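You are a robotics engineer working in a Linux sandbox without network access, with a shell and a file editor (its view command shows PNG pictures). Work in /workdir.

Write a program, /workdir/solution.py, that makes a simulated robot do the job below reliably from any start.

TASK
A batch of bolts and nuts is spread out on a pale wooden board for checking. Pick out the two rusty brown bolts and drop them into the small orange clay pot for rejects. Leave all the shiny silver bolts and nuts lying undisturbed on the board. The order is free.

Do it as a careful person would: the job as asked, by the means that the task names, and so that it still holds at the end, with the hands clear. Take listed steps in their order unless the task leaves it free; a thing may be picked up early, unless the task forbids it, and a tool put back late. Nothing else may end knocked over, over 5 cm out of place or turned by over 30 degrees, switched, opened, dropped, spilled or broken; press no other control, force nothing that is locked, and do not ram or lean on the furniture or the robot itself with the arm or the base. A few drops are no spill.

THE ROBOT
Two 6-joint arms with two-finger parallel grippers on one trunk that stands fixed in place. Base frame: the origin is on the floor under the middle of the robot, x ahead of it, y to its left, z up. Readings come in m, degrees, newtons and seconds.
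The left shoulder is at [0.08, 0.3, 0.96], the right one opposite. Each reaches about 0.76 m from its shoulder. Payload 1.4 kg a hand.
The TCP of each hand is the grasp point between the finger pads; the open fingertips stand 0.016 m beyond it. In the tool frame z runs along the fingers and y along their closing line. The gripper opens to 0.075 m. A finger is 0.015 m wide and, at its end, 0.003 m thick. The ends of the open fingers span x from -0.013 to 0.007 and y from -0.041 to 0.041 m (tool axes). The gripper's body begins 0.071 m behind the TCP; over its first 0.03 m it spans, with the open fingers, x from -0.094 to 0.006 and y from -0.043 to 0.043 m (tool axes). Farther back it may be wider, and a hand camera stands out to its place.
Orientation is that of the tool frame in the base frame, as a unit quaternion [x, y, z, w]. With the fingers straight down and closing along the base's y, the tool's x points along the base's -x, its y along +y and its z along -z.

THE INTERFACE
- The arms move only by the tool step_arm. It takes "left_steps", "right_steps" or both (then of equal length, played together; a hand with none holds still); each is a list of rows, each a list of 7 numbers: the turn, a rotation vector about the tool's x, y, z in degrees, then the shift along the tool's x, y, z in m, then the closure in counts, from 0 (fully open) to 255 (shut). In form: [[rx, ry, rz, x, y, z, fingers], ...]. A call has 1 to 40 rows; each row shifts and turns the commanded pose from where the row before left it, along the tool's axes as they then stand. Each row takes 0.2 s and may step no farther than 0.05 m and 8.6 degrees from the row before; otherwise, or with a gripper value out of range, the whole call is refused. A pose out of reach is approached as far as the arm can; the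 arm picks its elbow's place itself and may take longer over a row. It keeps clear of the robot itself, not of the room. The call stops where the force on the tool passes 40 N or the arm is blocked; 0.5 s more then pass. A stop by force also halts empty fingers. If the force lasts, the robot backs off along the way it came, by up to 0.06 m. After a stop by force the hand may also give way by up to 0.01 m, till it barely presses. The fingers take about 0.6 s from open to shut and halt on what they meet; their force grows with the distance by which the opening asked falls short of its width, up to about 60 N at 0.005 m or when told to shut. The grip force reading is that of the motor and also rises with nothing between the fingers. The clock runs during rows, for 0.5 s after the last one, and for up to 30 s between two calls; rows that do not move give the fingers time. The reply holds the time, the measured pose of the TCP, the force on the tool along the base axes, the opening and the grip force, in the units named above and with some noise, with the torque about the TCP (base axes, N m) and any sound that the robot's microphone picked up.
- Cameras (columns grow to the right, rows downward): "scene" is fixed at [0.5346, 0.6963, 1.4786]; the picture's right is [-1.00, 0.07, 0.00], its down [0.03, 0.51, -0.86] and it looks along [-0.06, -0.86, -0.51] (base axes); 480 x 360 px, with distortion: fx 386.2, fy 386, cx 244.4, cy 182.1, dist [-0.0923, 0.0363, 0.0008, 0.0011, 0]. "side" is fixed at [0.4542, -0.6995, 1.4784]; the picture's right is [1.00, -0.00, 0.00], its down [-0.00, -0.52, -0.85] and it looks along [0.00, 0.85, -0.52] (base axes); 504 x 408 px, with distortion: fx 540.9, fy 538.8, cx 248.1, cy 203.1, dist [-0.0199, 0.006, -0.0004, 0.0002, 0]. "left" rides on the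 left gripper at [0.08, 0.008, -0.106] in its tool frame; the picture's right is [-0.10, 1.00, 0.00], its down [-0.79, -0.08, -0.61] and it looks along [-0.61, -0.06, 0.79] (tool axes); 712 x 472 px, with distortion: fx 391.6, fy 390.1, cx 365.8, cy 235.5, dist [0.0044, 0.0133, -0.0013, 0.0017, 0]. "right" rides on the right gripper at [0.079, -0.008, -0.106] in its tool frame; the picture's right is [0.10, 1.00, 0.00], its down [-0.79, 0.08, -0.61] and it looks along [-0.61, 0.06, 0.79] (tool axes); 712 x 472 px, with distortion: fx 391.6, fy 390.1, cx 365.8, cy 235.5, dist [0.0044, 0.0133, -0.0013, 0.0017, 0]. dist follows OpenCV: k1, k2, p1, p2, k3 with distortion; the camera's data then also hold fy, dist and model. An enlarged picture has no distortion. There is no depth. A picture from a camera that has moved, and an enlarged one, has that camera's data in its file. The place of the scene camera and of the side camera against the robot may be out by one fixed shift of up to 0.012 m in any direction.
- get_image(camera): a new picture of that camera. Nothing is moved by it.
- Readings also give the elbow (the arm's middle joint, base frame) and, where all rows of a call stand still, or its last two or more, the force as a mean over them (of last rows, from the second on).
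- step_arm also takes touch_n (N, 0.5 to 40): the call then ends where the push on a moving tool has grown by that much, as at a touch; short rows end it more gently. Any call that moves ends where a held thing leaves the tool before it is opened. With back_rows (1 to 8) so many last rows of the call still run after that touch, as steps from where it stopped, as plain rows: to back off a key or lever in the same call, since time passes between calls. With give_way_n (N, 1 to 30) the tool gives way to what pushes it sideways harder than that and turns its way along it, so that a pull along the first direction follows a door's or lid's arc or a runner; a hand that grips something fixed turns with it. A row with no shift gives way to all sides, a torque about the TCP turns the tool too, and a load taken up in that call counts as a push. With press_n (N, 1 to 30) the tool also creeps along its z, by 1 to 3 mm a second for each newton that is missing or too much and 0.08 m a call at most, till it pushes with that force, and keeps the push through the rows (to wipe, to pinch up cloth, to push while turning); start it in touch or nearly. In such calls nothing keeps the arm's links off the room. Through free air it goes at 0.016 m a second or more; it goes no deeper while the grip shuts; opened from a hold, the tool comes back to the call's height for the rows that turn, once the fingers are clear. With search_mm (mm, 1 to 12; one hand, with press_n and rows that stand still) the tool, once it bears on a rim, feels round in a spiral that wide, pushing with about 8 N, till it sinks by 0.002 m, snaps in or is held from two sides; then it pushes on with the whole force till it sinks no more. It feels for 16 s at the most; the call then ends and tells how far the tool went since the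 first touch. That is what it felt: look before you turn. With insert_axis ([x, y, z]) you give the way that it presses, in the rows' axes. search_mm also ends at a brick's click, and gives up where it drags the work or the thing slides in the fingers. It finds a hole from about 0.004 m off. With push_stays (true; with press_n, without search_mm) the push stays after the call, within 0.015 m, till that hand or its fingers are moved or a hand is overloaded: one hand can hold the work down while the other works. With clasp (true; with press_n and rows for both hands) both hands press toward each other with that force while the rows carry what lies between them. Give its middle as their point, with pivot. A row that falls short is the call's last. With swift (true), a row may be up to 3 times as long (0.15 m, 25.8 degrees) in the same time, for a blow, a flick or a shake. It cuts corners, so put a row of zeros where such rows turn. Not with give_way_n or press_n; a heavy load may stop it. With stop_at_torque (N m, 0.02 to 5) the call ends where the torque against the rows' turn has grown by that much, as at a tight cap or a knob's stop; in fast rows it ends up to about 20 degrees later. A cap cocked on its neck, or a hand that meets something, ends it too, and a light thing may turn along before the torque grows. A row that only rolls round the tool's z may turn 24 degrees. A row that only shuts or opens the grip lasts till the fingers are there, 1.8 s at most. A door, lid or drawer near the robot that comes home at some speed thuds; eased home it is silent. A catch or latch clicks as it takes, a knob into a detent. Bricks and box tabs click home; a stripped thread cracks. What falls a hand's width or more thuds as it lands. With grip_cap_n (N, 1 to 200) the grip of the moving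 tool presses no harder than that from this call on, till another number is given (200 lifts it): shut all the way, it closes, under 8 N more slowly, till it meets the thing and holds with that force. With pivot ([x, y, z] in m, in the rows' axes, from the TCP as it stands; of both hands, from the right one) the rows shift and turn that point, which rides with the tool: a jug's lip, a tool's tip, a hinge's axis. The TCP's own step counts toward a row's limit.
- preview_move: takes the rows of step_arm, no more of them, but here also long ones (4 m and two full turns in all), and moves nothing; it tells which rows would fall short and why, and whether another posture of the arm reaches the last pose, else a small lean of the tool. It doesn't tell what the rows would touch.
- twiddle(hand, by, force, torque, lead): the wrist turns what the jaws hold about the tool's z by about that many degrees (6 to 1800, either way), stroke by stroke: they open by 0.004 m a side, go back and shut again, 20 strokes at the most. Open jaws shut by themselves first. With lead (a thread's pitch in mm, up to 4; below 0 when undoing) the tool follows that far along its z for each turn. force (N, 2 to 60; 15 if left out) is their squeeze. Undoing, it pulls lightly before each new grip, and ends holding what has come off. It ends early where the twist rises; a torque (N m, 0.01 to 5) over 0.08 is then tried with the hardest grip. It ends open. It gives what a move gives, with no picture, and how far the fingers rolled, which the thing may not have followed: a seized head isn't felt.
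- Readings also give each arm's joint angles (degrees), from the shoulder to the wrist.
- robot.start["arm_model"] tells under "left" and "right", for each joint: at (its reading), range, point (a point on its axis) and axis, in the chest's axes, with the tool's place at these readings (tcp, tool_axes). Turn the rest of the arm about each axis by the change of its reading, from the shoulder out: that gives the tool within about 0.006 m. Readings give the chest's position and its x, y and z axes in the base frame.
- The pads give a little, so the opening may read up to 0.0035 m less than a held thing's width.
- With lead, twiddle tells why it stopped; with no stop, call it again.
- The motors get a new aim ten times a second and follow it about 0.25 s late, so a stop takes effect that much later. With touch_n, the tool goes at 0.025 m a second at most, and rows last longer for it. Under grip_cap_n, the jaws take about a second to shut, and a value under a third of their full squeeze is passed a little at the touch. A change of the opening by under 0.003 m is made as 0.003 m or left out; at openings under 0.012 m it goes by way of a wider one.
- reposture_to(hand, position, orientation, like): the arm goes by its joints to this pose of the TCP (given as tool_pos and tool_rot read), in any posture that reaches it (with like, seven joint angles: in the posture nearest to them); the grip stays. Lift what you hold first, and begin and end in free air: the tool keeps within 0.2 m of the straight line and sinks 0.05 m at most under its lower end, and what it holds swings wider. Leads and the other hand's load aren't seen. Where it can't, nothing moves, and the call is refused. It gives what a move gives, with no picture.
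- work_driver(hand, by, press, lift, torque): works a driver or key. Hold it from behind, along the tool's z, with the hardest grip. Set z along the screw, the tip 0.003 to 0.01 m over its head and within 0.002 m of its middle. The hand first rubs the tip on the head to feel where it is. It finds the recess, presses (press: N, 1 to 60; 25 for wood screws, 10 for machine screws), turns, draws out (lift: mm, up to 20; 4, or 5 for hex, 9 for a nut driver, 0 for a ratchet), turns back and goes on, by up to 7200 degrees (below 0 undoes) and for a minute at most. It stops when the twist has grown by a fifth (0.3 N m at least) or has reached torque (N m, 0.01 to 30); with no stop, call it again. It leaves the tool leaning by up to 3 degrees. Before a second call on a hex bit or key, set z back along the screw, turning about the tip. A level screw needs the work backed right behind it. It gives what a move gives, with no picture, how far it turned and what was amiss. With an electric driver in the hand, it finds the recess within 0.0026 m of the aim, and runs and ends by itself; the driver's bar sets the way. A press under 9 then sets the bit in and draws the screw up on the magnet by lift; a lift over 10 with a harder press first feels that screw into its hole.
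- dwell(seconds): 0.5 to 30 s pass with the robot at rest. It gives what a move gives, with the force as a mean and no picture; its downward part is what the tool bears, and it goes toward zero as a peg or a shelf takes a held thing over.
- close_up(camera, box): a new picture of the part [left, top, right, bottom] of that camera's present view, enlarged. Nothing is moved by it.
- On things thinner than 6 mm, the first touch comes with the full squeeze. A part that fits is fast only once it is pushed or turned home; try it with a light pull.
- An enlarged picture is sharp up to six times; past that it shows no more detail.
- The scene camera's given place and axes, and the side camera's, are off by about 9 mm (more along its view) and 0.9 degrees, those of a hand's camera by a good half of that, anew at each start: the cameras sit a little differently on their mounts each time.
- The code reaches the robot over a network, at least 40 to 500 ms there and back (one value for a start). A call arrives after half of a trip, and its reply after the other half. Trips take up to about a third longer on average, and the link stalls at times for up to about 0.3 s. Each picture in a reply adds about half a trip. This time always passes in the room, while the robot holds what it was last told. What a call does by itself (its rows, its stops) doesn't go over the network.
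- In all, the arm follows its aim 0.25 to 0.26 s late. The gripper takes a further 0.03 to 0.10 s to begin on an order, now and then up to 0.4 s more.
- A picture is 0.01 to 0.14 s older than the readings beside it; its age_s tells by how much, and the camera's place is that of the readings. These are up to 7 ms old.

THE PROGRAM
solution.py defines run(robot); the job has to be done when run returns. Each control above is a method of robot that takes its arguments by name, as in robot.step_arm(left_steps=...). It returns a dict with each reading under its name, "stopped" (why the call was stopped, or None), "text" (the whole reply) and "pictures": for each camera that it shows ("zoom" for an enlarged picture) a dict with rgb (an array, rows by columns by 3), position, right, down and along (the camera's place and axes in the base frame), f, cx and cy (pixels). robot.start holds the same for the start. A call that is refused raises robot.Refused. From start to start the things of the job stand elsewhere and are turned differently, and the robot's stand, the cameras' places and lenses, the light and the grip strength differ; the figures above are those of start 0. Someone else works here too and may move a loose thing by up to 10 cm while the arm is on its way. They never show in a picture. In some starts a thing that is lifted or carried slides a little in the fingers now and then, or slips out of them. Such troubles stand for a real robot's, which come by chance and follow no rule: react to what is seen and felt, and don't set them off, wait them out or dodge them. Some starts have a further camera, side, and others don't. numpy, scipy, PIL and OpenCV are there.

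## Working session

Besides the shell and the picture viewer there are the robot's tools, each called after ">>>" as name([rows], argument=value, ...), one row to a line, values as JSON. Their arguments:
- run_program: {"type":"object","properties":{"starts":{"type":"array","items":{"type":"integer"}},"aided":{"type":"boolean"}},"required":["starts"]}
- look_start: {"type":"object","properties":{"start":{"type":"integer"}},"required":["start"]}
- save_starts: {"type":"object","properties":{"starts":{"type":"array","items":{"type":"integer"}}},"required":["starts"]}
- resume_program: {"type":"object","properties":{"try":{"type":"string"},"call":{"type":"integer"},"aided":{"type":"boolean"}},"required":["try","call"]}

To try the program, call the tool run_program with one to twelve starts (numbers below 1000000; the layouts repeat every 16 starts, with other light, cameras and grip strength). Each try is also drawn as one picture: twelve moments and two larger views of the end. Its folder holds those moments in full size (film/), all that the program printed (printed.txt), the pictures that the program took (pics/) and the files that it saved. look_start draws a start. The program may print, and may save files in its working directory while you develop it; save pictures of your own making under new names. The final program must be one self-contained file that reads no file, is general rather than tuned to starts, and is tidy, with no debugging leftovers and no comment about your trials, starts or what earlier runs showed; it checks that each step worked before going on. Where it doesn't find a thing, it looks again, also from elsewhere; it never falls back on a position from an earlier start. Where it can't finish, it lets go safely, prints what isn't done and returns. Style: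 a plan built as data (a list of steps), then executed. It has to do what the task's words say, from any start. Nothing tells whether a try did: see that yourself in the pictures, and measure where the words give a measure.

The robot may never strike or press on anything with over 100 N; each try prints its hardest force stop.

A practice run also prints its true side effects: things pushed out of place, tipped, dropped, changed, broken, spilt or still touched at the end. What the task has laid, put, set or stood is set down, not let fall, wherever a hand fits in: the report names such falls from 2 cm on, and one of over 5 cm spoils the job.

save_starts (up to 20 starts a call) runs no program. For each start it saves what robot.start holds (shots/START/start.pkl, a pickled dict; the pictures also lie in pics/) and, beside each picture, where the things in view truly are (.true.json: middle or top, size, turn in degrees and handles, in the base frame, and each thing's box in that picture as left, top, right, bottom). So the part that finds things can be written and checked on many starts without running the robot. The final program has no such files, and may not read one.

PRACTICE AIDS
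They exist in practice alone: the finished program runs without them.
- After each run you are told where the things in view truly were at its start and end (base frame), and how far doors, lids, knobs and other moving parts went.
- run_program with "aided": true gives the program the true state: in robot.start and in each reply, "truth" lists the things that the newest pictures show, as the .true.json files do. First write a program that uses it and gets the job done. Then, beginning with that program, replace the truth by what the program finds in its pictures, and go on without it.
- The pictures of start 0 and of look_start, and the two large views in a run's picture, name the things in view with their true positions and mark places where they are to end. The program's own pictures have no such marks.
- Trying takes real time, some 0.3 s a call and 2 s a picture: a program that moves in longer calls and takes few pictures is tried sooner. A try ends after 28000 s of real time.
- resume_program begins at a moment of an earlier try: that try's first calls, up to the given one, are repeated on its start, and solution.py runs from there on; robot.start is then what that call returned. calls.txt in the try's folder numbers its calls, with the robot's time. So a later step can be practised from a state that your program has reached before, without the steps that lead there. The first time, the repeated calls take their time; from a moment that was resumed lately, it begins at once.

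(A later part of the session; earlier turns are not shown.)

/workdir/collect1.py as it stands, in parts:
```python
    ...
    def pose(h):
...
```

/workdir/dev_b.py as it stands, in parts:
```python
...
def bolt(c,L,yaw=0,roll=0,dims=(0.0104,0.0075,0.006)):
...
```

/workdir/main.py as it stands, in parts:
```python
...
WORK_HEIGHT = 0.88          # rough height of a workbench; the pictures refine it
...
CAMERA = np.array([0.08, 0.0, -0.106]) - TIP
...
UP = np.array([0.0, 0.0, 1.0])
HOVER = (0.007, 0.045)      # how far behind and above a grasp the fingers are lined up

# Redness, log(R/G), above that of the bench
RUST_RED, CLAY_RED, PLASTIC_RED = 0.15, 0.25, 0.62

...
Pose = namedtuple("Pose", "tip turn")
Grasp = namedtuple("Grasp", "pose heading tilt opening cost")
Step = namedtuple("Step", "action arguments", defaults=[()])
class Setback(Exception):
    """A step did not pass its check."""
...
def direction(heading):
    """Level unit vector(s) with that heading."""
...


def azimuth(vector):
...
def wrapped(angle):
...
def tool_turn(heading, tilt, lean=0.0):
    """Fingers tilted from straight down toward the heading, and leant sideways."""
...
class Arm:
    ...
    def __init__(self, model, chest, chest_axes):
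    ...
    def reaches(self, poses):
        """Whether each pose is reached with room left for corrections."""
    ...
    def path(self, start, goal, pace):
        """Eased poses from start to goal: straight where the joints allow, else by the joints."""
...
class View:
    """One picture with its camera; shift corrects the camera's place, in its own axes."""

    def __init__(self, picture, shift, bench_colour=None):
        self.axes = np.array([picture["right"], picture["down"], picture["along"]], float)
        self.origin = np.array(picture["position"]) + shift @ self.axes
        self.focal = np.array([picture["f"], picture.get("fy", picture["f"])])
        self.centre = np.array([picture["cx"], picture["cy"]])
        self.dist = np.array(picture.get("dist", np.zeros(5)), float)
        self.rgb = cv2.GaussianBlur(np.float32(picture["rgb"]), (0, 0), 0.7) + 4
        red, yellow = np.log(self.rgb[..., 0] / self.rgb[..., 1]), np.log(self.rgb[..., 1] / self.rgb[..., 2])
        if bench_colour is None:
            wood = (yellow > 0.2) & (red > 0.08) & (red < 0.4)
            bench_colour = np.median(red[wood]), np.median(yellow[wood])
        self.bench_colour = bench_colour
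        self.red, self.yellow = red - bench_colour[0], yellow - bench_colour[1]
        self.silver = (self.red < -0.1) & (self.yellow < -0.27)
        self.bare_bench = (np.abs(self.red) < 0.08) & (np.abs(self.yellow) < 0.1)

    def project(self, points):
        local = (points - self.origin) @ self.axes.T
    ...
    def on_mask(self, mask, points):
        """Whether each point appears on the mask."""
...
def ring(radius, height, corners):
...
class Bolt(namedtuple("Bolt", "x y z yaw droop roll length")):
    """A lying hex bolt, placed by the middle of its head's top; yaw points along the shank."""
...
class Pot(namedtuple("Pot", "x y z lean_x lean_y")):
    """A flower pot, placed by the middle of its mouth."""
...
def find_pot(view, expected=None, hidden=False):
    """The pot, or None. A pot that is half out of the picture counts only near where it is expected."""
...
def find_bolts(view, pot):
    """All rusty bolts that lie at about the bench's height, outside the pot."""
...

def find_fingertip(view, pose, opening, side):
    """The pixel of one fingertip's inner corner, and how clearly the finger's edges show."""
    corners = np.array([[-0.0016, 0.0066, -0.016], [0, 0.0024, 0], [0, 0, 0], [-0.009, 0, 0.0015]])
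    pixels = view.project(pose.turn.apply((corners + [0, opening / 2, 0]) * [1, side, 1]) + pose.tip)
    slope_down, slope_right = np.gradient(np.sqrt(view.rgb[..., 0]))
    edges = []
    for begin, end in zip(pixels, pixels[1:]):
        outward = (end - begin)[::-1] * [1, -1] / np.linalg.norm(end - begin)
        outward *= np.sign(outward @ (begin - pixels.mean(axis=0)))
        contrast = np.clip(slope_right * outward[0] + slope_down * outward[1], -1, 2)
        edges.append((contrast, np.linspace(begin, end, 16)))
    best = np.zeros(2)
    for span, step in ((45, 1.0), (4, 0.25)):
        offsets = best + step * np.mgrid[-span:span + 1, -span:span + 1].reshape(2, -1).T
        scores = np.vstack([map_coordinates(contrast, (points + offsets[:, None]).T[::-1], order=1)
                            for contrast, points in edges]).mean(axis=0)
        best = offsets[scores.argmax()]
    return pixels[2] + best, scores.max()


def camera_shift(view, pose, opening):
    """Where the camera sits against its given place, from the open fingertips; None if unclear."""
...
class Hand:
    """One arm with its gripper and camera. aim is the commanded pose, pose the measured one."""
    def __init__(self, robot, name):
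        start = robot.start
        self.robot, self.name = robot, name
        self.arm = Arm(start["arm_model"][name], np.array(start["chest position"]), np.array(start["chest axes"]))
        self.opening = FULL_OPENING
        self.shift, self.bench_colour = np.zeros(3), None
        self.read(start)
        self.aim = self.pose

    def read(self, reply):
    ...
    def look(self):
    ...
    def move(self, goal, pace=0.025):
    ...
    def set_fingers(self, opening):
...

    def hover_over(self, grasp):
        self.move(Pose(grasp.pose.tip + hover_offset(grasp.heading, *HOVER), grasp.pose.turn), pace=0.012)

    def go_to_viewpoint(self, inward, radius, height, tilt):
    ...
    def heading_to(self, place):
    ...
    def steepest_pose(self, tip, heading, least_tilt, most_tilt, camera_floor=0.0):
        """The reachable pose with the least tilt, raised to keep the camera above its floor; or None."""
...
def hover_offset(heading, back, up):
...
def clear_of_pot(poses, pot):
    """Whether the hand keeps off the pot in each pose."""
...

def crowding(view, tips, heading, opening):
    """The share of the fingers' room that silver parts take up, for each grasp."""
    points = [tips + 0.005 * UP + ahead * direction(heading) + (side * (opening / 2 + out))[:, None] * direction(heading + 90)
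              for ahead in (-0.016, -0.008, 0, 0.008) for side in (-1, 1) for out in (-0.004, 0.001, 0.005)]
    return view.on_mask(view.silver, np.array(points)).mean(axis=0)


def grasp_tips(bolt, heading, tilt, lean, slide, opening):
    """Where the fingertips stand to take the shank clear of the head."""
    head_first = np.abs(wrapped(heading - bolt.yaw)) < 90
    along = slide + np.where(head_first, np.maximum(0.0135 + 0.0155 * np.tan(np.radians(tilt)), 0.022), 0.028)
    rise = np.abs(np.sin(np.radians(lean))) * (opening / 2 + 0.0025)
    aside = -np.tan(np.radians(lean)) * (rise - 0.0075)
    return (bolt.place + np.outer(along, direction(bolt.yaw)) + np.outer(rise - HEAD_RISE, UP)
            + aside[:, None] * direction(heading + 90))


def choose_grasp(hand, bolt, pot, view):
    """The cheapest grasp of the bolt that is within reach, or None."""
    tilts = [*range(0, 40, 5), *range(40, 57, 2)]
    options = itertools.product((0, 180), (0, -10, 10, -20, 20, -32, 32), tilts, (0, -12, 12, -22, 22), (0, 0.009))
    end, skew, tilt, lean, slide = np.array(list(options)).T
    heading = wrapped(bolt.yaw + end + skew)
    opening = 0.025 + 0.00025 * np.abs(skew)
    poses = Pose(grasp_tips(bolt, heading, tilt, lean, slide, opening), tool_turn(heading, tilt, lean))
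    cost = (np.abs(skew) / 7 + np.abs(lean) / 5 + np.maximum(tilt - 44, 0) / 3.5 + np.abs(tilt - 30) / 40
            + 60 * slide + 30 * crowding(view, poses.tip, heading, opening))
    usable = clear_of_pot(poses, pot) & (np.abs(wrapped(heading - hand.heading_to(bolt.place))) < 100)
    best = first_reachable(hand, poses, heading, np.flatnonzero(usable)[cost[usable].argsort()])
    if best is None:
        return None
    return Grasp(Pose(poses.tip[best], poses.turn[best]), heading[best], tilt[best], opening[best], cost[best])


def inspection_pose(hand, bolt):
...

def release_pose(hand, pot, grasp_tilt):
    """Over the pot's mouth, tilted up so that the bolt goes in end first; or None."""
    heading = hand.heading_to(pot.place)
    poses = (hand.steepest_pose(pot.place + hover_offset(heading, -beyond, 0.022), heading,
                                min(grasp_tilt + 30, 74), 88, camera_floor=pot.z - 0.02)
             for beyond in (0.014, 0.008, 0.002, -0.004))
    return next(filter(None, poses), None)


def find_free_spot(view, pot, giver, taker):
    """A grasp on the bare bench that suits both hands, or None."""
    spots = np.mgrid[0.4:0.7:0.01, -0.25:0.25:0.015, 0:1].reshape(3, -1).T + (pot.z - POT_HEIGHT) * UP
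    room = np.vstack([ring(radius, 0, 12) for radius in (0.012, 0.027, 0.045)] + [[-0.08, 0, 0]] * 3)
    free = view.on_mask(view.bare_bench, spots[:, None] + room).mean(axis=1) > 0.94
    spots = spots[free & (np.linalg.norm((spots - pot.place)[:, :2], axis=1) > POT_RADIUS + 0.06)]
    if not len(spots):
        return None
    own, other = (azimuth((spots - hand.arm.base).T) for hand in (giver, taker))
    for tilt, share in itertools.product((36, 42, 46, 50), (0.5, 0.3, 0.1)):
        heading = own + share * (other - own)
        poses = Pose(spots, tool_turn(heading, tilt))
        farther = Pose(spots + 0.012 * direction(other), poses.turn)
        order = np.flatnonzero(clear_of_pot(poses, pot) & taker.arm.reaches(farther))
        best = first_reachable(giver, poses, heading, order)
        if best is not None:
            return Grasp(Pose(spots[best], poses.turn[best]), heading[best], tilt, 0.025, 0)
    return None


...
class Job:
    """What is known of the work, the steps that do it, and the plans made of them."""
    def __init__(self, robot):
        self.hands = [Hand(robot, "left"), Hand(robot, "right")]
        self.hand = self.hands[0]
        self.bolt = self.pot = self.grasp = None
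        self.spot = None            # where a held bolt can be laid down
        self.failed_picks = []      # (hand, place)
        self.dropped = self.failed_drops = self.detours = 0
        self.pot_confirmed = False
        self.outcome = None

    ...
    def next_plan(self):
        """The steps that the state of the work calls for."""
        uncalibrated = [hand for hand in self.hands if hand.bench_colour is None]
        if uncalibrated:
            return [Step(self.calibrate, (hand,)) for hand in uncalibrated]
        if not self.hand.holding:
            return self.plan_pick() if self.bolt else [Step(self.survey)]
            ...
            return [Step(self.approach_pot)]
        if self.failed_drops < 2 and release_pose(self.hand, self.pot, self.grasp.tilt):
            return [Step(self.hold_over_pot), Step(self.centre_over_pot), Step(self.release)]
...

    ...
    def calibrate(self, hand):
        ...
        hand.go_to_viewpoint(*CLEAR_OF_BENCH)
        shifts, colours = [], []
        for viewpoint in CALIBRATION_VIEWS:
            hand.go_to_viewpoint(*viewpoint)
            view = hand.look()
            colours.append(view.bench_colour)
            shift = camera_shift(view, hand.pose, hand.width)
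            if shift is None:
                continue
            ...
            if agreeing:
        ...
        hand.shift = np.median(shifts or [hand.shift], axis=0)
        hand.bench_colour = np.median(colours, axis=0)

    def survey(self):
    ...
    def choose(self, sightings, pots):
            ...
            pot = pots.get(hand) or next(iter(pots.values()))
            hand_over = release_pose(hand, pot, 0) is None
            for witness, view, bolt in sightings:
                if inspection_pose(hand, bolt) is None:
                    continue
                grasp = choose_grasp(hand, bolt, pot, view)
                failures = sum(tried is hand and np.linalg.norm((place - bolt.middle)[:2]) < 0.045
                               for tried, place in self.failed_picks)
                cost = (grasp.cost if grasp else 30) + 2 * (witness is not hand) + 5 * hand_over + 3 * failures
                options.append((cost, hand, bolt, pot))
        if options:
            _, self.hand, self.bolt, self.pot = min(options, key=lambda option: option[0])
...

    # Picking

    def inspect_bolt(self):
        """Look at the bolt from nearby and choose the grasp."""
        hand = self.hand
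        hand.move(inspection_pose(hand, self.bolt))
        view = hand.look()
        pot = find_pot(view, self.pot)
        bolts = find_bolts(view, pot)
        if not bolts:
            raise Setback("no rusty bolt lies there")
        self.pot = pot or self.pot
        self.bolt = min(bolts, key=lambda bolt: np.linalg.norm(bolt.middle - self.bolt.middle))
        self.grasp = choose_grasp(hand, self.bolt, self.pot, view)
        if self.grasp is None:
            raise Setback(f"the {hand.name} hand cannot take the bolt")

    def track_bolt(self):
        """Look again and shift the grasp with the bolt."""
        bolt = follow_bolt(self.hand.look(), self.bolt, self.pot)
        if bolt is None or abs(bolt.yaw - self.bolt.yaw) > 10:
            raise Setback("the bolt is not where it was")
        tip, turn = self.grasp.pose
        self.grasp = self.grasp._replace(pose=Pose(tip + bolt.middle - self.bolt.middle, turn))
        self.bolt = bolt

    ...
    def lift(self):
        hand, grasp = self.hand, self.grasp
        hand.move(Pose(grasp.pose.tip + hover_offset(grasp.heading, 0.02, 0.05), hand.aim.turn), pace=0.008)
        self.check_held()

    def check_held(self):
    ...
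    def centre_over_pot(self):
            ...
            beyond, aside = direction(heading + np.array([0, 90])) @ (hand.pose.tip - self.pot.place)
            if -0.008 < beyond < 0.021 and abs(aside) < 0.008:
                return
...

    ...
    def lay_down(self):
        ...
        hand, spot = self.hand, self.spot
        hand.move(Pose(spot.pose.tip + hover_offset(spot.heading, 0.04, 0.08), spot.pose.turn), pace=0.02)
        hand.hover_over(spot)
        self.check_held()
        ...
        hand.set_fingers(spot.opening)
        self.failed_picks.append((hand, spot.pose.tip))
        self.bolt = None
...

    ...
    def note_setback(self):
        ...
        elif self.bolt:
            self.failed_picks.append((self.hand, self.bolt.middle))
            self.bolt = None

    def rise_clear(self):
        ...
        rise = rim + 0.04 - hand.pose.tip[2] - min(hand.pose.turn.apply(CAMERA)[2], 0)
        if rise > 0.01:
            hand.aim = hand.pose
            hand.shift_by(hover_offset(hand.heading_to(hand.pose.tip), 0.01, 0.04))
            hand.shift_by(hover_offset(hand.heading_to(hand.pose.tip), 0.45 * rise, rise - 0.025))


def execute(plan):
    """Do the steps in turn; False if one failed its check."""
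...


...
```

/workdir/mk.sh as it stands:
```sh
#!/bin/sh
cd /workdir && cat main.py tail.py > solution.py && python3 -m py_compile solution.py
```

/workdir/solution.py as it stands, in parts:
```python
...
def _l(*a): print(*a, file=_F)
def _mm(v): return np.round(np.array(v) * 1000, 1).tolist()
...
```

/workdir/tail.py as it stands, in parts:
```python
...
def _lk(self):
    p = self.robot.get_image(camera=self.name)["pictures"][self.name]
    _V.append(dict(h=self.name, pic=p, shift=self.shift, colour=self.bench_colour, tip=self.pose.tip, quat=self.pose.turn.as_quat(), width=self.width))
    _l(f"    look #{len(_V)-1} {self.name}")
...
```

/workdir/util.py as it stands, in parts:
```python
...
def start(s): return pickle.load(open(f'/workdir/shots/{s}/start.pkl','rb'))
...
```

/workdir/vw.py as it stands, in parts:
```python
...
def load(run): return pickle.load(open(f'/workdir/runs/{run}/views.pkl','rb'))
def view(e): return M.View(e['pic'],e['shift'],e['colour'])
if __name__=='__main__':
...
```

View /tmp/m.png

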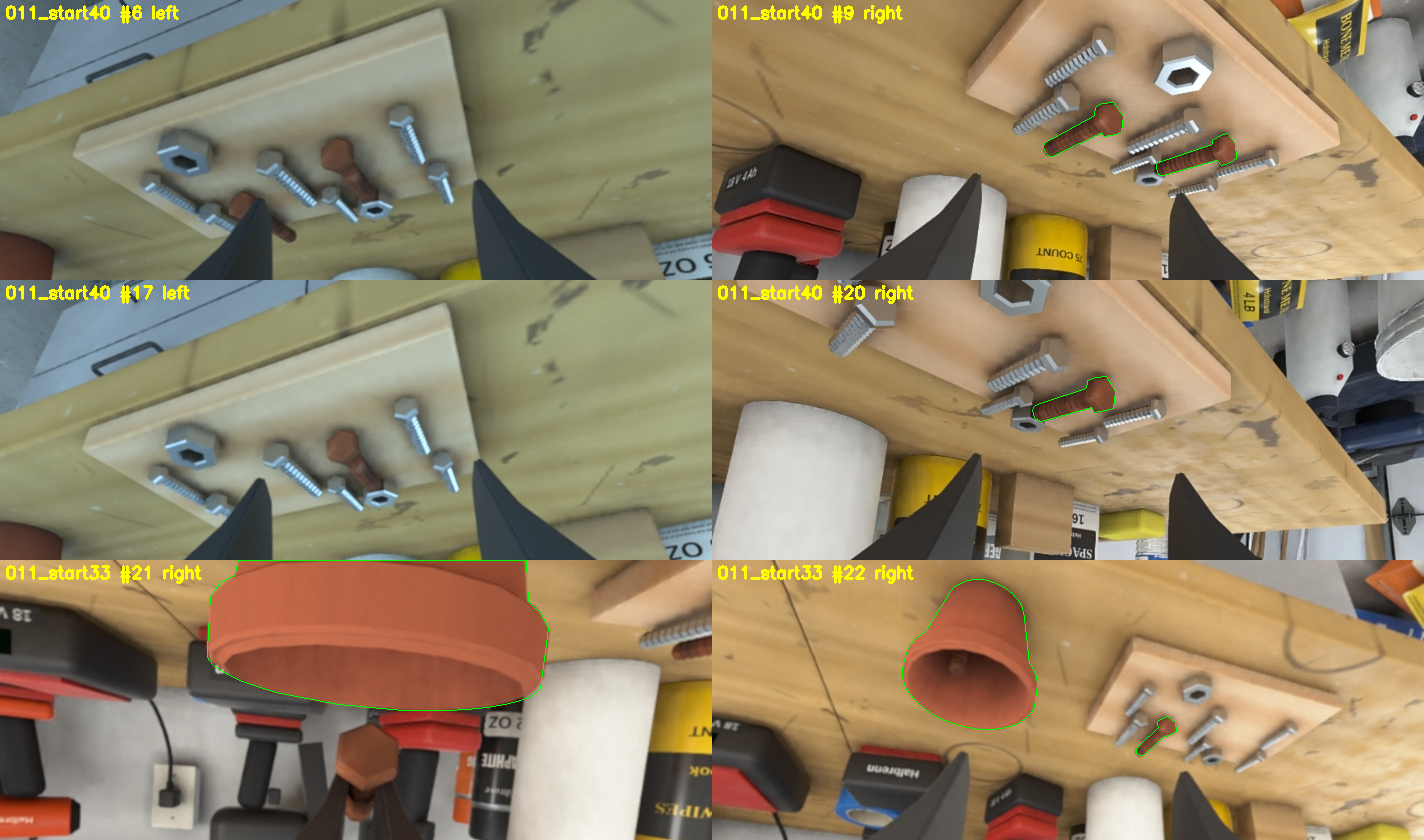

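```bash
cd /workdir && cat > dev_r.py <<'E'
import sys,glob,os,re; sys.path.insert(0,'/workdir')
import main as M, numpy as np, util, vw, cv2
np.set_printoptions(precision=2,suppress=True,linewidth=150)
runs=sorted(os.path.basename(os.path.dirname(f)) for p in sys.argv[1:] for f in glob.glob(f'runs/{p}*/views.pkl'))
for run in runs:
    V=vw.load(run); out=[]
    for h in('left','right'):
        cal=[e for e in V if e['h']==h and e['colour'] is None]; col=[e['colour'] for e in V if e['h']==h and e['colour'] is not None][0]
        g=[]
        for e in cal:
            v=M.View(e['pic'],e['shift'],(0,0))
            P=np.mgrid[0.55:0.7:0.005,-0.6:0.6:0.005,0:1].reshape(3,-1).T+0.88*M.UP
            px=v.project(P); ok=((px>=0)&(px<[711,471])).all(1); c,r=np.int32(px[ok]).T
            X=np.c_[v.red[r,c],v.yellow[r,c]]; m=np.median(X,0)
            for _ in range(5): m=X[np.linalg.norm(X-m,axis=1)<0.08].mean(0)
            g.append(m)
        out+=[h[0],np.array(col),np.mean(g,0)-col]
    print(run,*out)
E
python3 dev_r.py 008 010 011
cat > dev_s.py <<'E'
import sys,glob,os,re; sys.path.insert(0,'/workdir')
import main as M, numpy as np, vw
for f in sorted(f for p in sys.argv[1:] for f in glob.glob(f'runs/{p}*/log.txt')):
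    run=f.split('/')[1]; V=vw.load(run); L=open(f).read().split('\n'); cur=None; g=None
    def sv(rng,h):
        for i in rng:
            e=V[i]; p=[t for n,t in e.get('found',[]) if n=='Pot']
            if e['h']==h and p and e['width']>.07 and abs(e['tip'][2]-1.08)<.015 and abs(abs(e['tip'][1])-.221)<.01: return np.array(p[0][:2])
    for l in L:
        m=re.search(r'look #(\d+)',l)
        if m: cur=int(m[1])
        m=re.search(r'choose_grasp.*tilt=(\d+)',l)
        if m: g=int(m[1])
        m=re.search(r'follow_bolt.*L(\d+)',l)
        if m: Lb=int(m[1])
        if l.startswith('STEP release'):
            e=V[cur]; p=[t for n,t in e.get('found',[]) if n=='Pot']
            if not p: continue
            p=np.array(p[0][:3]); R=M.Rotation.from_quat(e['quat']); z=R.apply([0,0,1]); hd=M.azimuth(z); tilt=np.degrees(np.arccos(-z[2]))
            F=M.direction(hd+np.array([0,90])); off=F@(e['tip']-p)*1e3
            for h in('right','left'):
                a,b=sv(range(cur,-1,-1),h),sv(range(cur,len(V)),h)
                if a is not None and b is not None: break
            else: continue
            print(run[:3],run[9:],'L',Lb,'pick',g,'incl %.0f beyond %.0f aside %.0f up %.0f'%(tilt-g,*off,(e['tip'][2]-p[2])*1e3),'shift',(F[:,:2]@(b-a)*1e3).round())
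E
python3 dev_s.py 008 010 011
```

```text
008_start14 l [0.2  0.37] [-0.  0.] r [0.19 0.41] [-0.    0.01]
008_start2 l [0.19 0.36] [-0.  0.] r [0.2  0.38] [-0.02 -0.07]
008_start3 l [0.26 0.41] [-0.01 -0.01] r [0.27 0.45] [-0. -0.]
008_start4 l [0.14 0.35] [-0. -0.] r [0.2 0.4] [-0.02 -0.07]
008_start5 l [0.23 0.42] [-0.  0.] r [0.24 0.44] [0.   0.01]
008_start6 l [0.19 0.38] [-0.01 -0.01] r [0.2  0.38] [-0. -0.]
008_start7 l [0.16 0.38] [-0.  0.] r [0.18 0.39] [-0.    0.01]
008_start8 l [0.24 0.44] [0.   0.02] r [0.22 0.49] [-0.  0.]
010_start10 l [0.2  0.42] [0.   0.01] r [0.21 0.42] [0.   0.01]
010_start14 l [0.2  0.37] [-0.  0.] r [0.18 0.41] [-0.    0.01]
010_start15 l [0.19 0.37] [-0.01 -0.03] r [0.23 0.4 ] [0. 0.]
010_start19 l [0.23 0.45] [-0.   -0.01] r [0.24 0.45] [0. 0.]
010_start5 l [0.23 0.42] [-0.  0.] r [0.24 0.44] [0.   0.01]
010_start9 l [0.18 0.34] [-0.01 -0.01] r [0.22 0.39] [-0.   -0.01]
011_start21 l [0.23 0.45] [-0.  0.] r [0.19 0.43] [0. 0.]
011_start27 l [0.22 0.42] [0. 0.] r [0.26 0.45] [-0.01 -0.04]
011_start29 l [0.12 0.35] [0. 0.] r [0.21 0.42] [-0.02 -0.14]
011_start30 l [0.21 0.4 ] [-0.    0.01] r [0.21 0.4 ] [0.   0.01]
011_start32 l [0.26 0.44] [-0.  0.] r [0.17 0.41] [0. 0.]
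011_start33 l [0.2  0.39] [-0.    0.01] r [0.21 0.42] [-0.02 -0.07]
011_start38 l [0.21 0.43] [-0.01 -0.01] r [0.26 0.48] [-0. -0.]
011_start40 l [0.3  0.22] [-0.31  0.05] r [0.2  0.41] [-0.  0.]
008 14 L 65 pick 56 incl 17 beyond 17 aside -1 up 31 shift [-1.  1.]
008 14 L 51 pick 56 incl 16 beyond 14 aside -1 up 30 shift [1. 2.]
008 2 L 66 pick 40 incl 33 beyond 10 aside -6 up 25 shift [-0.  0.]
008 2 L 56 pick 44 incl 29 beyond 11 aside -5 up 27 shift [ 0. -1.]
008 3 L 54 pick 40 incl 43 beyond 9 aside -0 up 49 shift [0. 1.]
008 3 L 62 pick 56 incl 26 beyond 10 aside -1 up 46 shift [-0. -0.]
008 4 L 65 pick 44 incl 29 beyond 9 aside -2 up 19 shift [0. 1.]
008 4 L 56 pick 48 incl 25 beyond 9 aside -3 up 21 shift [1. 0.]
008 6 L 53 pick 36 incl 31 beyond 11 aside -4 up 23 shift [2. 0.]
008 6 L 60 pick 44 incl 34 beyond 12 aside -4 up 16 shift [-2. -1.]
008 7 L 63 pick 48 incl 25 beyond 5 aside -2 up 27 shift [-2. -1.]
008 7 L 53 pick 44 incl 29 beyond 6 aside -3 up 28 shift [-0.  0.]
008 8 L 54 pick 28 incl 52 beyond 19 aside -2 up 42 shift [-0. -0.]
008 8 L 65 pick 36 incl 40 beyond 16 aside -1 up 36 shift [ 1. -0.]
010 10 L 53 pick 30 incl 31 beyond 15 aside -6 up 20 shift [-3.  2.]
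010 10 L 62 pick 30 incl 31 beyond 14 aside -5 up 21 shift [ 0. -0.]
010 14 L 66 pick 54 incl 19 beyond 15 aside -0 up 28 shift [-0.  1.]
010 14 L 54 pick 30 incl 29 beyond 18 aside 0 up 31 shift [ 0. -1.]
010 15 L 55 pick 40 incl 29 beyond 11 aside -1 up 31 shift [-1. -3.]
010 15 L 65 pick 42 incl 29 beyond 11 aside -2 up 28 shift [ 1. -3.]
010 19 L 53 pick 40 incl 42 beyond 9 aside -3 up 36 shift [3. 1.]
010 19 L 61 pick 54 incl 28 beyond 7 aside -1 up 34 shift [-1. -0.]
010 5 L 54 pick 44 incl 40 beyond -10 aside -5 up 40 shift [-1.  0.]
010 9 L 56 pick 40 incl 29 beyond 17 aside 3 up 29 shift [-6.  0.]
010 9 L 65 pick 44 incl 28 beyond 17 aside 1 up 20 shift [-0.  2.]
011 21 L 57 pick 48 incl 22 beyond 12 aside 1 up 6 shift [-3. -0.]
011 21 L 64 pick 54 incl 34 beyond -3 aside -2 up 37 shift [-1.  0.]
011 27 L 65 pick 35 incl 29 beyond 17 aside 1 up 26 shift [-1.  1.]
011 27 L 55 pick 40 incl 29 beyond 18 aside 2 up 25 shift [ 0. -0.]
011 30 L 63 pick 54 incl 19 beyond 16 aside 1 up 30 shift [-0.  1.]
011 30 L 55 pick 50 incl 23 beyond 17 aside -0 up 31 shift [-0. -0.]
011 32 L 53 pick 35 incl 39 beyond 9 aside -7 up 20 shift [-2.  0.]
011 32 L 63 pick 44 incl 28 beyond 6 aside -4 up 17 shift [ 0. -0.]
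011 33 L 54 pick 30 incl 30 beyond 15 aside -0 up 25 shift [-10.   6.]
011 33 L 68 pick 46 incl 27 beyond 17 aside 1 up 22 shift [-1.  1.]
011 38 L 51 pick 35 incl 29 beyond 7 aside -4 up 25 shift [ 0. -0.]
011 38 L 58 pick 42 incl 28 beyond 5 aside -3 up 23 shift [0. 0.]
011 40 L 63 pick 46 incl 27 beyond 9 aside -3 up 34 shift [-0.  1.]
011 40 L 55 pick 48 incl 25 beyond 11 aside -5 up 33 shift [ 1. -0.]
```

```bash
cd /workdir && python3 - <<'E'
s=open('main.py').read()
def rep(a,b):
    global s
    assert s.count(a)==1,(s.count(a),a)
    s=s.replace(a,b)
rep('''        red, yellow = np.log(self.rgb[..., 0] / self.rgb[..., 1]), np.log(self.rgb[..., 1] / self.rgb[..., 2])
        if bench_colour is None:
            wood = (yellow > 0.2) & (red > 0.08) & (red < 0.4)
            bench_colour = np.median(red[wood]), np.median(yellow[wood])
        self.bench_colour = bench_colour
        self.red, self.yellow = red - bench_colour[0], yellow - bench_colour[1]
''','''        self.colour = np.log(self.rgb[..., :2] / self.rgb[..., 1:])
        self.red, self.yellow = np.moveaxis(self.colour - bench_colour, -1, 0)
''')
rep("def __init__(self, picture, shift, bench_colour=None):","def __init__(self, picture, shift, bench_colour):")
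rep('''    """One picture with its camera; shift corrects the camera's place, in its own axes."""
''','''    """One picture with its camera; shift corrects the camera's place, in its own axes.

    Colours are log(R/G), "red", and log(G/B), "yellow", above those of the bench, so a cast drops out.
    """
''')
rep("# Redness, log(R/G), above that of the bench\n","# Redness above that of the bench\n")
rep('''def find_fingertip(''','''def colour_of_bench(views):
    """The colour of the bench, the yellowest of the large surfaces in front of the robot."""
    points = np.mgrid[0.52:0.72:0.005, -0.6:0.6:0.005, 0:1].reshape(3, -1).T + WORK_HEIGHT * UP
    colours = []
    for view in views:
        columns, rows = np.int32(view.project(points[view.on_mask(np.ones_like(view.red), points)])).T
        colours.append(view.colour[rows, columns])
    colours = np.vstack(colours)
    colour = np.median(colours[colours[:, 1] > np.median(colours[:, 1])], axis=0)
    for _ in range(4):
        distances = np.linalg.norm(colours - colour, axis=1)
        colour = colours[distances < distances.min() + 0.07].mean(axis=0)
    return colour


def find_fingertip(''')
rep("self.shift, self.bench_colour = np.zeros(3), None","self.shift, self.bench_colour, self.calibrated = np.zeros(3), np.zeros(2), False")
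rep("if hand.bench_colour is None]","if not hand.calibrated]")
rep('''        shifts, colours = [], []
''','''        shifts, views = [], []
''')
rep('''            view = hand.look()
            colours.append(view.bench_colour)
            shift = camera_shift(view, hand.pose, hand.width)
''','''            views.append(hand.look())
            shift = camera_shift(views[-1], hand.pose, hand.width)
''')
rep('''        hand.bench_colour = np.median(colours, axis=0)
''','''        hand.bench_colour, hand.calibrated = colour_of_bench(views), True
''')
# release offset by the bolt's balance point
rep('''Grasp = namedtuple("Grasp", "pose heading tilt opening cost")''','''Grasp = namedtuple("Grasp", "pose heading tilt opening lead cost", defaults=[0.025, 0.0, 0.0])''')
rep('''    return Grasp(Pose(poses.tip[best], poses.turn[best]), heading[best], tilt[best], opening[best], cost[best])
''','''    lead = (poses.tip[best] - bolt.place - 0.35 * bolt.length * direction(bolt.yaw)) @ direction(heading[best])
    return Grasp(Pose(poses.tip[best], poses.turn[best]), heading[best], tilt[best], opening[best], lead, cost[best])
''')
rep('''    """The cheapest grasp of the bolt that is within reach, or None."""''','''    """The cheapest grasp within reach, or None; its lead is how far the tips stand past the bolt's balance point."""''')
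rep("heading[best], tilt, 0.025, 0)","heading[best], tilt)")
a=s.index("def release_pose"); b=s.index("def find_free_spot")
s=s[:a]+'''def release_pose(hand, pot, grasp):
    """The bolt over the pot's mouth, tilted up so that it goes in end first; or None."""
    heading = hand.heading_to(pot.place)
    poses = (hand.steepest_pose(pot.place + hover_offset(heading, short - 0.8 * grasp.lead, 0.02), heading,
                                min(grasp.tilt + 32, 74), 88, camera_floor=pot.z - 0.02)
             for short in (0, 0.004, 0.008, 0.012))
    return next(filter(None, poses), None)


'''+s[b:]
s=s.replace("self.pot, self.grasp.tilt)","self.pot, self.grasp)")
rep('''            hand_over = release_pose(hand, pot, 0) is None
''','')
rep('''                cost = (grasp.cost if grasp else 30) + 2 * (witness is not hand) + 5 * hand_over + 3 * failures
                options.append((cost, hand, bolt, pot))
''','''                cost = grasp.cost + 5 * (release_pose(hand, pot, grasp) is None) if grasp else 30
                options.append((cost + 2 * (witness is not hand) + 3 * failures, hand, bolt, pot))
''')
rep("if -0.008 < beyond < 0.021 and abs(aside) < 0.008:","if -0.017 < beyond - 0.8 * self.grasp.lead < 0.007 and abs(aside) < 0.007:")
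open('main.py','w').write(s)
t=open('tail.py').read()
t=t.replace("colour=self.bench_colour,","colour=self.bench_colour if self.calibrated else None,")
open('tail.py','w').write(t)
v=open('vw.py').read().replace("e['colour'])","(0,0) if e['colour'] is None else e['colour'])"); open('vw.py','w').write(v)
E
./mk.sh
cat > dev_r.py <<'E'
import sys,glob,os,re; sys.path.insert(0,'/workdir')
import main as M, numpy as np, util, vw, cv2
np.set_printoptions(precision=2,suppress=True,linewidth=150)
runs=sorted(os.path.basename(os.path.dirname(f)) for p in sys.argv[1:] for f in glob.glob(f'runs/{p}*/views.pkl'))
for run in runs:
    V=vw.load(run); out=[]
    for h in('left','right'):
        cal=[vw.view(e) for e in V if e['h']==h and e['colour'] is None]; col=[e['colour'] for e in V if e['h']==h and e['colour'] is not None][0]
        c=M.colour_of_bench(cal)
        if np.abs(c-col).max()>0.02: print(run,h,np.array(col),c-col)
        if run=='011_start40' and h=='left':
            for i,e in enumerate(V):
                if e['h']==h and e['colour'] is not None:
                    v=M.View(e['pic'],e['shift'],c); p=M.find_pot(v); print(i,p and p.place,[b.place for b in M.find_bolts(v,p)])
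E
python3 dev_r.py 007 008 010 011
```

```text
Traceback (most recent call last):
  File "/workdir/dev_r.py", line 8, in <module>
    cal=[vw.view(e) for e in V if e['h']==h and e['colour'] is None]; col=[e['colour'] for e in V if e['h']==h and e['colour'] is not None][0]
                                                                          ~~~~~~~~~~~~~~~~~~~~~~~~~~~~~~~~~~~~~~~~~~~~~~~~~~~~~~~~~~~~~~~~~^^^
IndexError: list index out of range
```

```bash
cd /workdir && python3 dev_r.py 008 010 011 007_start1 007_start5
```

```text
Traceback (most recent call last):
  File "/workdir/dev_r.py", line 8, in <module>
    cal=[vw.view(e) for e in V if e['h']==h and e['colour'] is None]; col=[e['colour'] for e in V if e['h']==h and e['colour'] is not None][0]
                                                                          ~~~~~~~~~~~~~~~~~~~~~~~~~~~~~~~~~~~~~~~~~~~~~~~~~~~~~~~~~~~~~~~~~^^^
IndexError: list index out of range
```

```bash
cd /workdir && python3 dev_r.py 008 010 011
```

```text
008_start8 left [0.24 0.44] [0.   0.02]
011_start40 left [0.3  0.22] [-0.31  0.05]
4 [ 0.57 -0.22  0.97] [array([0.54, 0.13, 0.91]), array([0.56, 0.06, 0.92])]
6 None [array([0.53, 0.13, 0.91]), array([ 0.62, -0.  ,  0.87])]
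7 [ 0.57 -0.22  0.97] [array([0.54, 0.13, 0.91]), array([0.56, 0.06, 0.92])]
16 [ 0.57 -0.22  0.97] [array([0.54, 0.13, 0.91])]
17 None [array([0.53, 0.13, 0.91])]
18 [ 0.57 -0.22  0.97] [array([0.54, 0.13, 0.91])]
27 None []
29 [ 0.57 -0.23  0.98] []
31 None []
33 [ 0.56 -0.22  0.97] []
```

```bash
cd /workdir && cat > dev_t.py <<'E'
import sys,time; sys.path.insert(0,'/workdir')
import main as M, numpy as np, util, vw
class R: pass
r=R(); r.start=util.start(0); H=[M.Hand(r,n) for n in('left','right')]
v=vw.view(vw.load('011_start32')[4]); v.silver[:]=False
pot=M.Pot(0.6,-0.9,.962,0,0)
print('yaw      '+' '.join('%9d'%y for y in range(-180,180,30)))
for x in(0.54,0.60,0.66,0.70):
  for y in(0.0,0.12,0.25):
    row=[]
    for yaw in range(-180,180,30):
        p=np.array([x,y,0.89])-0.03*M.direction(yaw); b=M.Bolt(*p,yaw,5,0,0.06)
        gs=[(g.cost,g) for g in (M.choose_grasp(h,b,pot,v) for h in H) if g]
        if not gs: row.append('        -'); continue
        g=min(gs,key=lambda t:t[0])[1]; lean=g.pose.turn.as_euler('ZXY',degrees=True)[1]
        sk=abs(M.wrapped(g.heading-yaw)); sk=min(sk,180-sk)
        row.append('%2d/%2d/%2d '%(g.tilt,round(sk),round(abs(lean))))
    print(x,'%.2f'%y,' '.join(row))
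E
python3 dev_t.py
```

```text
yaw           -180      -150      -120       -90       -60       -30         0        30        60        90       120       150
0.54 0.00 35/ 0/ 0  30/ 0/ 0  35/ 0/ 0  40/10/ 0  35/ 0/ 0  30/ 0/ 0  35/ 0/ 0  30/ 0/ 0  35/ 0/ 0  40/10/ 0  35/ 0/ 0  30/ 0/ 0 
0.54 0.12 30/ 0/ 0  30/ 0/ 0  46/ 0/ 0  40/ 0/ 0  30/ 0/ 0  30/ 0/ 0  30/ 0/ 0  30/ 0/ 0  46/ 0/ 0  40/ 0/ 0  30/ 0/ 0  30/ 0/ 0 
0.54 0.25 30/ 0/ 0  30/ 0/ 0  30/ 0/ 0  35/10/ 0  30/ 0/ 0  30/ 0/ 0  30/ 0/ 0  30/ 0/ 0  30/ 0/ 0  30/10/ 0  30/ 0/ 0  30/ 0/ 0 
0.6 0.00 44/ 0/ 0  42/ 0/ 0  44/ 0/ 0  35/ 0/22  46/ 0/ 0  40/ 0/ 0  44/ 0/ 0  40/ 0/ 0  46/ 0/ 0  35/ 0/22  44/ 0/ 0  42/ 0/ 0 
0.6 0.12 35/ 0/ 0  42/ 0/ 0  40/10/12  44/20/ 0  40/ 0/ 0  30/ 0/ 0  30/ 0/ 0  42/ 0/ 0  42/10/12  44/20/ 0  40/ 0/ 0  35/ 0/ 0 
0.6 0.25 30/ 0/ 0  30/ 0/ 0  40/10/ 0  30/10/12  40/ 0/ 0  30/ 0/ 0  30/ 0/ 0  30/ 0/ 0  40/10/ 0  30/10/12  40/ 0/ 0  30/ 0/ 0 
0.66 0.00 56/ 0/ 0  50/ 0/ 0  54/10/ 0  48/20/22  46/ 0/22  52/ 0/ 0  54/10/ 0  52/ 0/ 0  46/ 0/22  48/20/22  54/10/ 0  50/ 0/ 0 
0.66 0.12 44/ 0/ 0  44/ 0/12  40/20/22  42/10/22  44/ 0/12  42/ 0/ 0  44/ 0/ 0  46/ 0/12  40/20/22  44/10/22  44/ 0/12  44/ 0/ 0 
0.66 0.25 40/ 0/ 0  44/ 0/ 0  42/10/12  30/20/22  42/ 0/12  40/ 0/ 0  40/ 0/ 0  42/ 0/ 0  42/10/12  30/20/22  44/ 0/12  40/ 0/ 0 
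0.7 0.00 54/ 0/22  56/10/22  56/ 0/22          -         -         -         -         -         -         - 56/ 0/22  56/10/22 
0.7 0.12 50/ 0/ 0  46/ 0/22  46/32/22  46/32/22  48/ 0/22  52/ 0/ 0  52/ 0/ 0  48/ 0/22  48/32/22  46/32/22  46/ 0/22  50/ 0/ 0 
0.7 0.25 44/ 0/ 0  44/ 0/12  44/10/22  42/32/22  44/ 0/22  50/ 0/ 0  46/ 0/ 0  46/ 0/12  44/10/22  42/32/22  44/ 0/22  48/ 0/ 0 
```

```bash
cd /workdir && python3 - <<'E'
s=open('main.py').read()
def rep(a,b):
    global s
    assert s.count(a)==1,(s.count(a),a)
    s=s.replace(a,b)
rep('''        self.bare_bench = (np.abs(self.red) < 0.08) & (np.abs(self.yellow) < 0.1)
''','''        self.bare_bench = (np.abs(self.red) < 0.08) & (np.abs(self.yellow) < 0.1)
        self.pale_wood = (np.abs(self.red) < 0.1) & (self.yellow < -0.08) & ~self.silver
''')
a=s.index("def crowding"); b=s.index("def grasp_tips")
s=s[:a]+'''def finger_crowding(view, tips, heading, opening):
    """The share of the fingers' room that silver parts take up, for each grasp."""
    along, across = direction(heading), direction(heading + 90)
    points = [tips + 0.005 * UP + ahead * along + side * (opening[:, None] / 2 + out) * across
              for ahead in (-0.016, -0.008, 0, 0.008) for side in (-1, 1) for out in (-0.004, 0.001, 0.005)]
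    return view.on_mask(view.silver, np.array(points)).mean(axis=0)


def camera_crowding(view, poses, heading):
    """How nearly, from 0 to 1, each grasp from the side brings the camera down among the parts on the board."""
    offsets = poses.turn.apply(CAMERA)
    beneath = poses.tip + offsets * [1, 1, 0] + ring(0.022, 0.006, 8)[:, None]
    lowness = np.clip((0.06 - offsets[:, 2]) / 0.02, 0, 1)
    return (np.abs(heading) > 25) * lowness * view.on_mask(view.pale_wood, beneath).mean(axis=0)


'''+s[b:]
rep('''def choose_grasp(hand, bolt, pot, view):''','''def choose_grasp(hand, bolt, pot, view, failed_turns):''')
rep('''            + 60 * slide + 30 * crowding(view, poses.tip, heading, opening))
''','''            + 60 * slide + 30 * finger_crowding(view, poses.tip, heading, opening)
            + 10 * camera_crowding(view, poses, heading))
    for turn in failed_turns:
        cost += 2.5 * np.exp(-np.degrees((poses.turn * turn.inv()).magnitude()) / 15)
''')
rep('''                grasp = choose_grasp(hand, bolt, pot, view)
                failures = sum(tried is hand and np.linalg.norm((place - bolt.middle)[:2]) < 0.045
                               for tried, place in self.failed_picks)
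''','''                failed_turns = self.failed_turns(hand, bolt)
                grasp = choose_grasp(hand, bolt, pot, view, failed_turns)
''')
rep("+ 3 * failures, hand","+ 1.5 * len(failed_turns), hand")
rep('''    # Picking
''','''    def failed_turns(self, hand, bolt):
        """How the hand was turned each time that it failed at this place."""
        return [pose.turn for tried, pose in self.failures
                if tried is hand and np.linalg.norm((pose.tip - bolt.middle)[:2]) < 0.045]

    # Picking
''')
rep("self.failed_picks = []      # (hand, place)","self.failures = []          # (hand, pose) of picks that came to nothing")
rep("self.failed_picks.append((hand, spot.pose.tip))","self.failures += [(hand, spot.pose)] * 2")
rep("self.failed_picks.append((self.hand, self.bolt.middle))","self.failures.append((self.hand, Pose(self.bolt.middle, self.hand.aim.turn)))")
a=s.index("    def inspect_bolt"); b=s.index("    def track_bolt")
s=s[:a]+'''    def inspect_bolt(self):
        """Look at the bolt from nearby, following it if it lies elsewhere, and choose the grasp."""
        hand = self.hand
        for _ in range(3):
            pose, expected = inspection_pose(hand, self.bolt), self.bolt.middle
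            if pose is None:
                break
            hand.move(pose)
            view = hand.look()
            pot = find_pot(view, self.pot)
            bolts = find_bolts(view, pot)
            if not bolts:
                raise Setback("no rusty bolt lies there")
            self.pot = pot or self.pot
            self.bolt = min(bolts, key=lambda bolt: np.linalg.norm(bolt.middle - expected))
            if np.linalg.norm(self.bolt.middle - expected) < 0.035:
                self.grasp = choose_grasp(hand, self.bolt, self.pot, view, self.failed_turns(hand, self.bolt))
                if self.grasp:
                    return
                break
        raise Setback(f"the {hand.name} hand cannot take the bolt")

'''+s[b:]
rep('''    def hover_over(self, grasp):
        self.move(Pose(grasp.pose.tip + hover_offset(grasp.heading, *HOVER), grasp.pose.turn), pace=0.012)
''','''    def move_above(self, pose, rise, pace=0.015):
        """Go to the pose raised that much, and drawn toward the shoulder as far as the reach demands."""
        tips = pose.tip + rise * UP - np.outer(np.arange(0, 0.12, 0.01), direction(self.heading_to(pose.tip)))
        reached = self.arm.reaches(Pose(tips, pose.turn))
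        self.move(Pose(tips[reached.argmax() if reached.any() else 4], pose.turn), pace)

    def hover_over(self, grasp):
        """Turn to the grasp well above the bench, then come down to just above it."""
        self.move_above(grasp.pose, 0.09, pace=0.02)
        self.move(Pose(grasp.pose.tip + hover_offset(grasp.heading, *HOVER), grasp.pose.turn), pace=0.012)
''')
rep('''        hand.move(Pose(spot.pose.tip + hover_offset(spot.heading, 0.04, 0.08), spot.pose.turn), pace=0.02)
''','')
rep('''        hand.move(Pose(grasp.pose.tip + hover_offset(grasp.heading, 0.02, 0.05), hand.aim.turn), pace=0.008)
        self.check_held()
''','''        pose = Pose(grasp.pose.tip + hover_offset(grasp.heading, 0.008, 0), hand.aim.turn)
        for rise, pace in ((0.05, 0.008), (0.105, 0.015)):
            hand.move_above(pose, rise, pace)
            self.check_held()
''')
a=s.index("        if rise > 0.01:\n"); b=s.index("def execute")
s=s[:a]+'''        if rise > 0.01:
            hand.aim = pose = hand.pose
            hand.move_above(pose, 0.045, pace=0.01)
            hand.move_above(pose, max(rise + 0.015, 0.06))


'''+s[b:]
open('main.py','w').write(s)
E
cat > fault.py <<'E'

# ======== development only: injected slips ========
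_ap = Job.approach_pot; _rng = [None]; _inj = set()
def approach_pot(self):
    if _rng[0] is None: _rng[0] = np.random.default_rng(int(_V[0]["pic"]["rgb"].sum()))
    r, h = _rng[0], self.hand
    if self.dropped not in _inj:
        _inj.add(self.dropped)
        for _ in range(200):
            f = r.uniform(0.35, 0.75); p = self.bolt.middle + f * (self.pot.place - self.bolt.middle) + [r.uniform(-.03, .03), 0, 0]
            p[2] = self.pot.z + r.uniform(-0.02, 0.02)
            pose = Pose(p, tool_turn(h.heading_to(p) + r.uniform(-60, 60), r.uniform(35, 62)))
            one = Pose(p[None], Rotation.concatenate([pose.turn]))
            if h.arm.reaches(pose)[0] and clear_of_pot(one, self.pot)[0] and p[0] > 0.57: break
        _l("INJECT", _mm(p)); h.move(pose); h.set_fingers(0.03); h.set_fingers(0)
        self.check_held()
    _ap(self)
Job.approach_pot = approach_pot
E
./mk.sh; cat fault.py >> solution.py; python3 -m py_compile solution.py; python3 -m pyflakes main.py 2>&1 | head
```

```text
python3.13: No module named pyflakes
```

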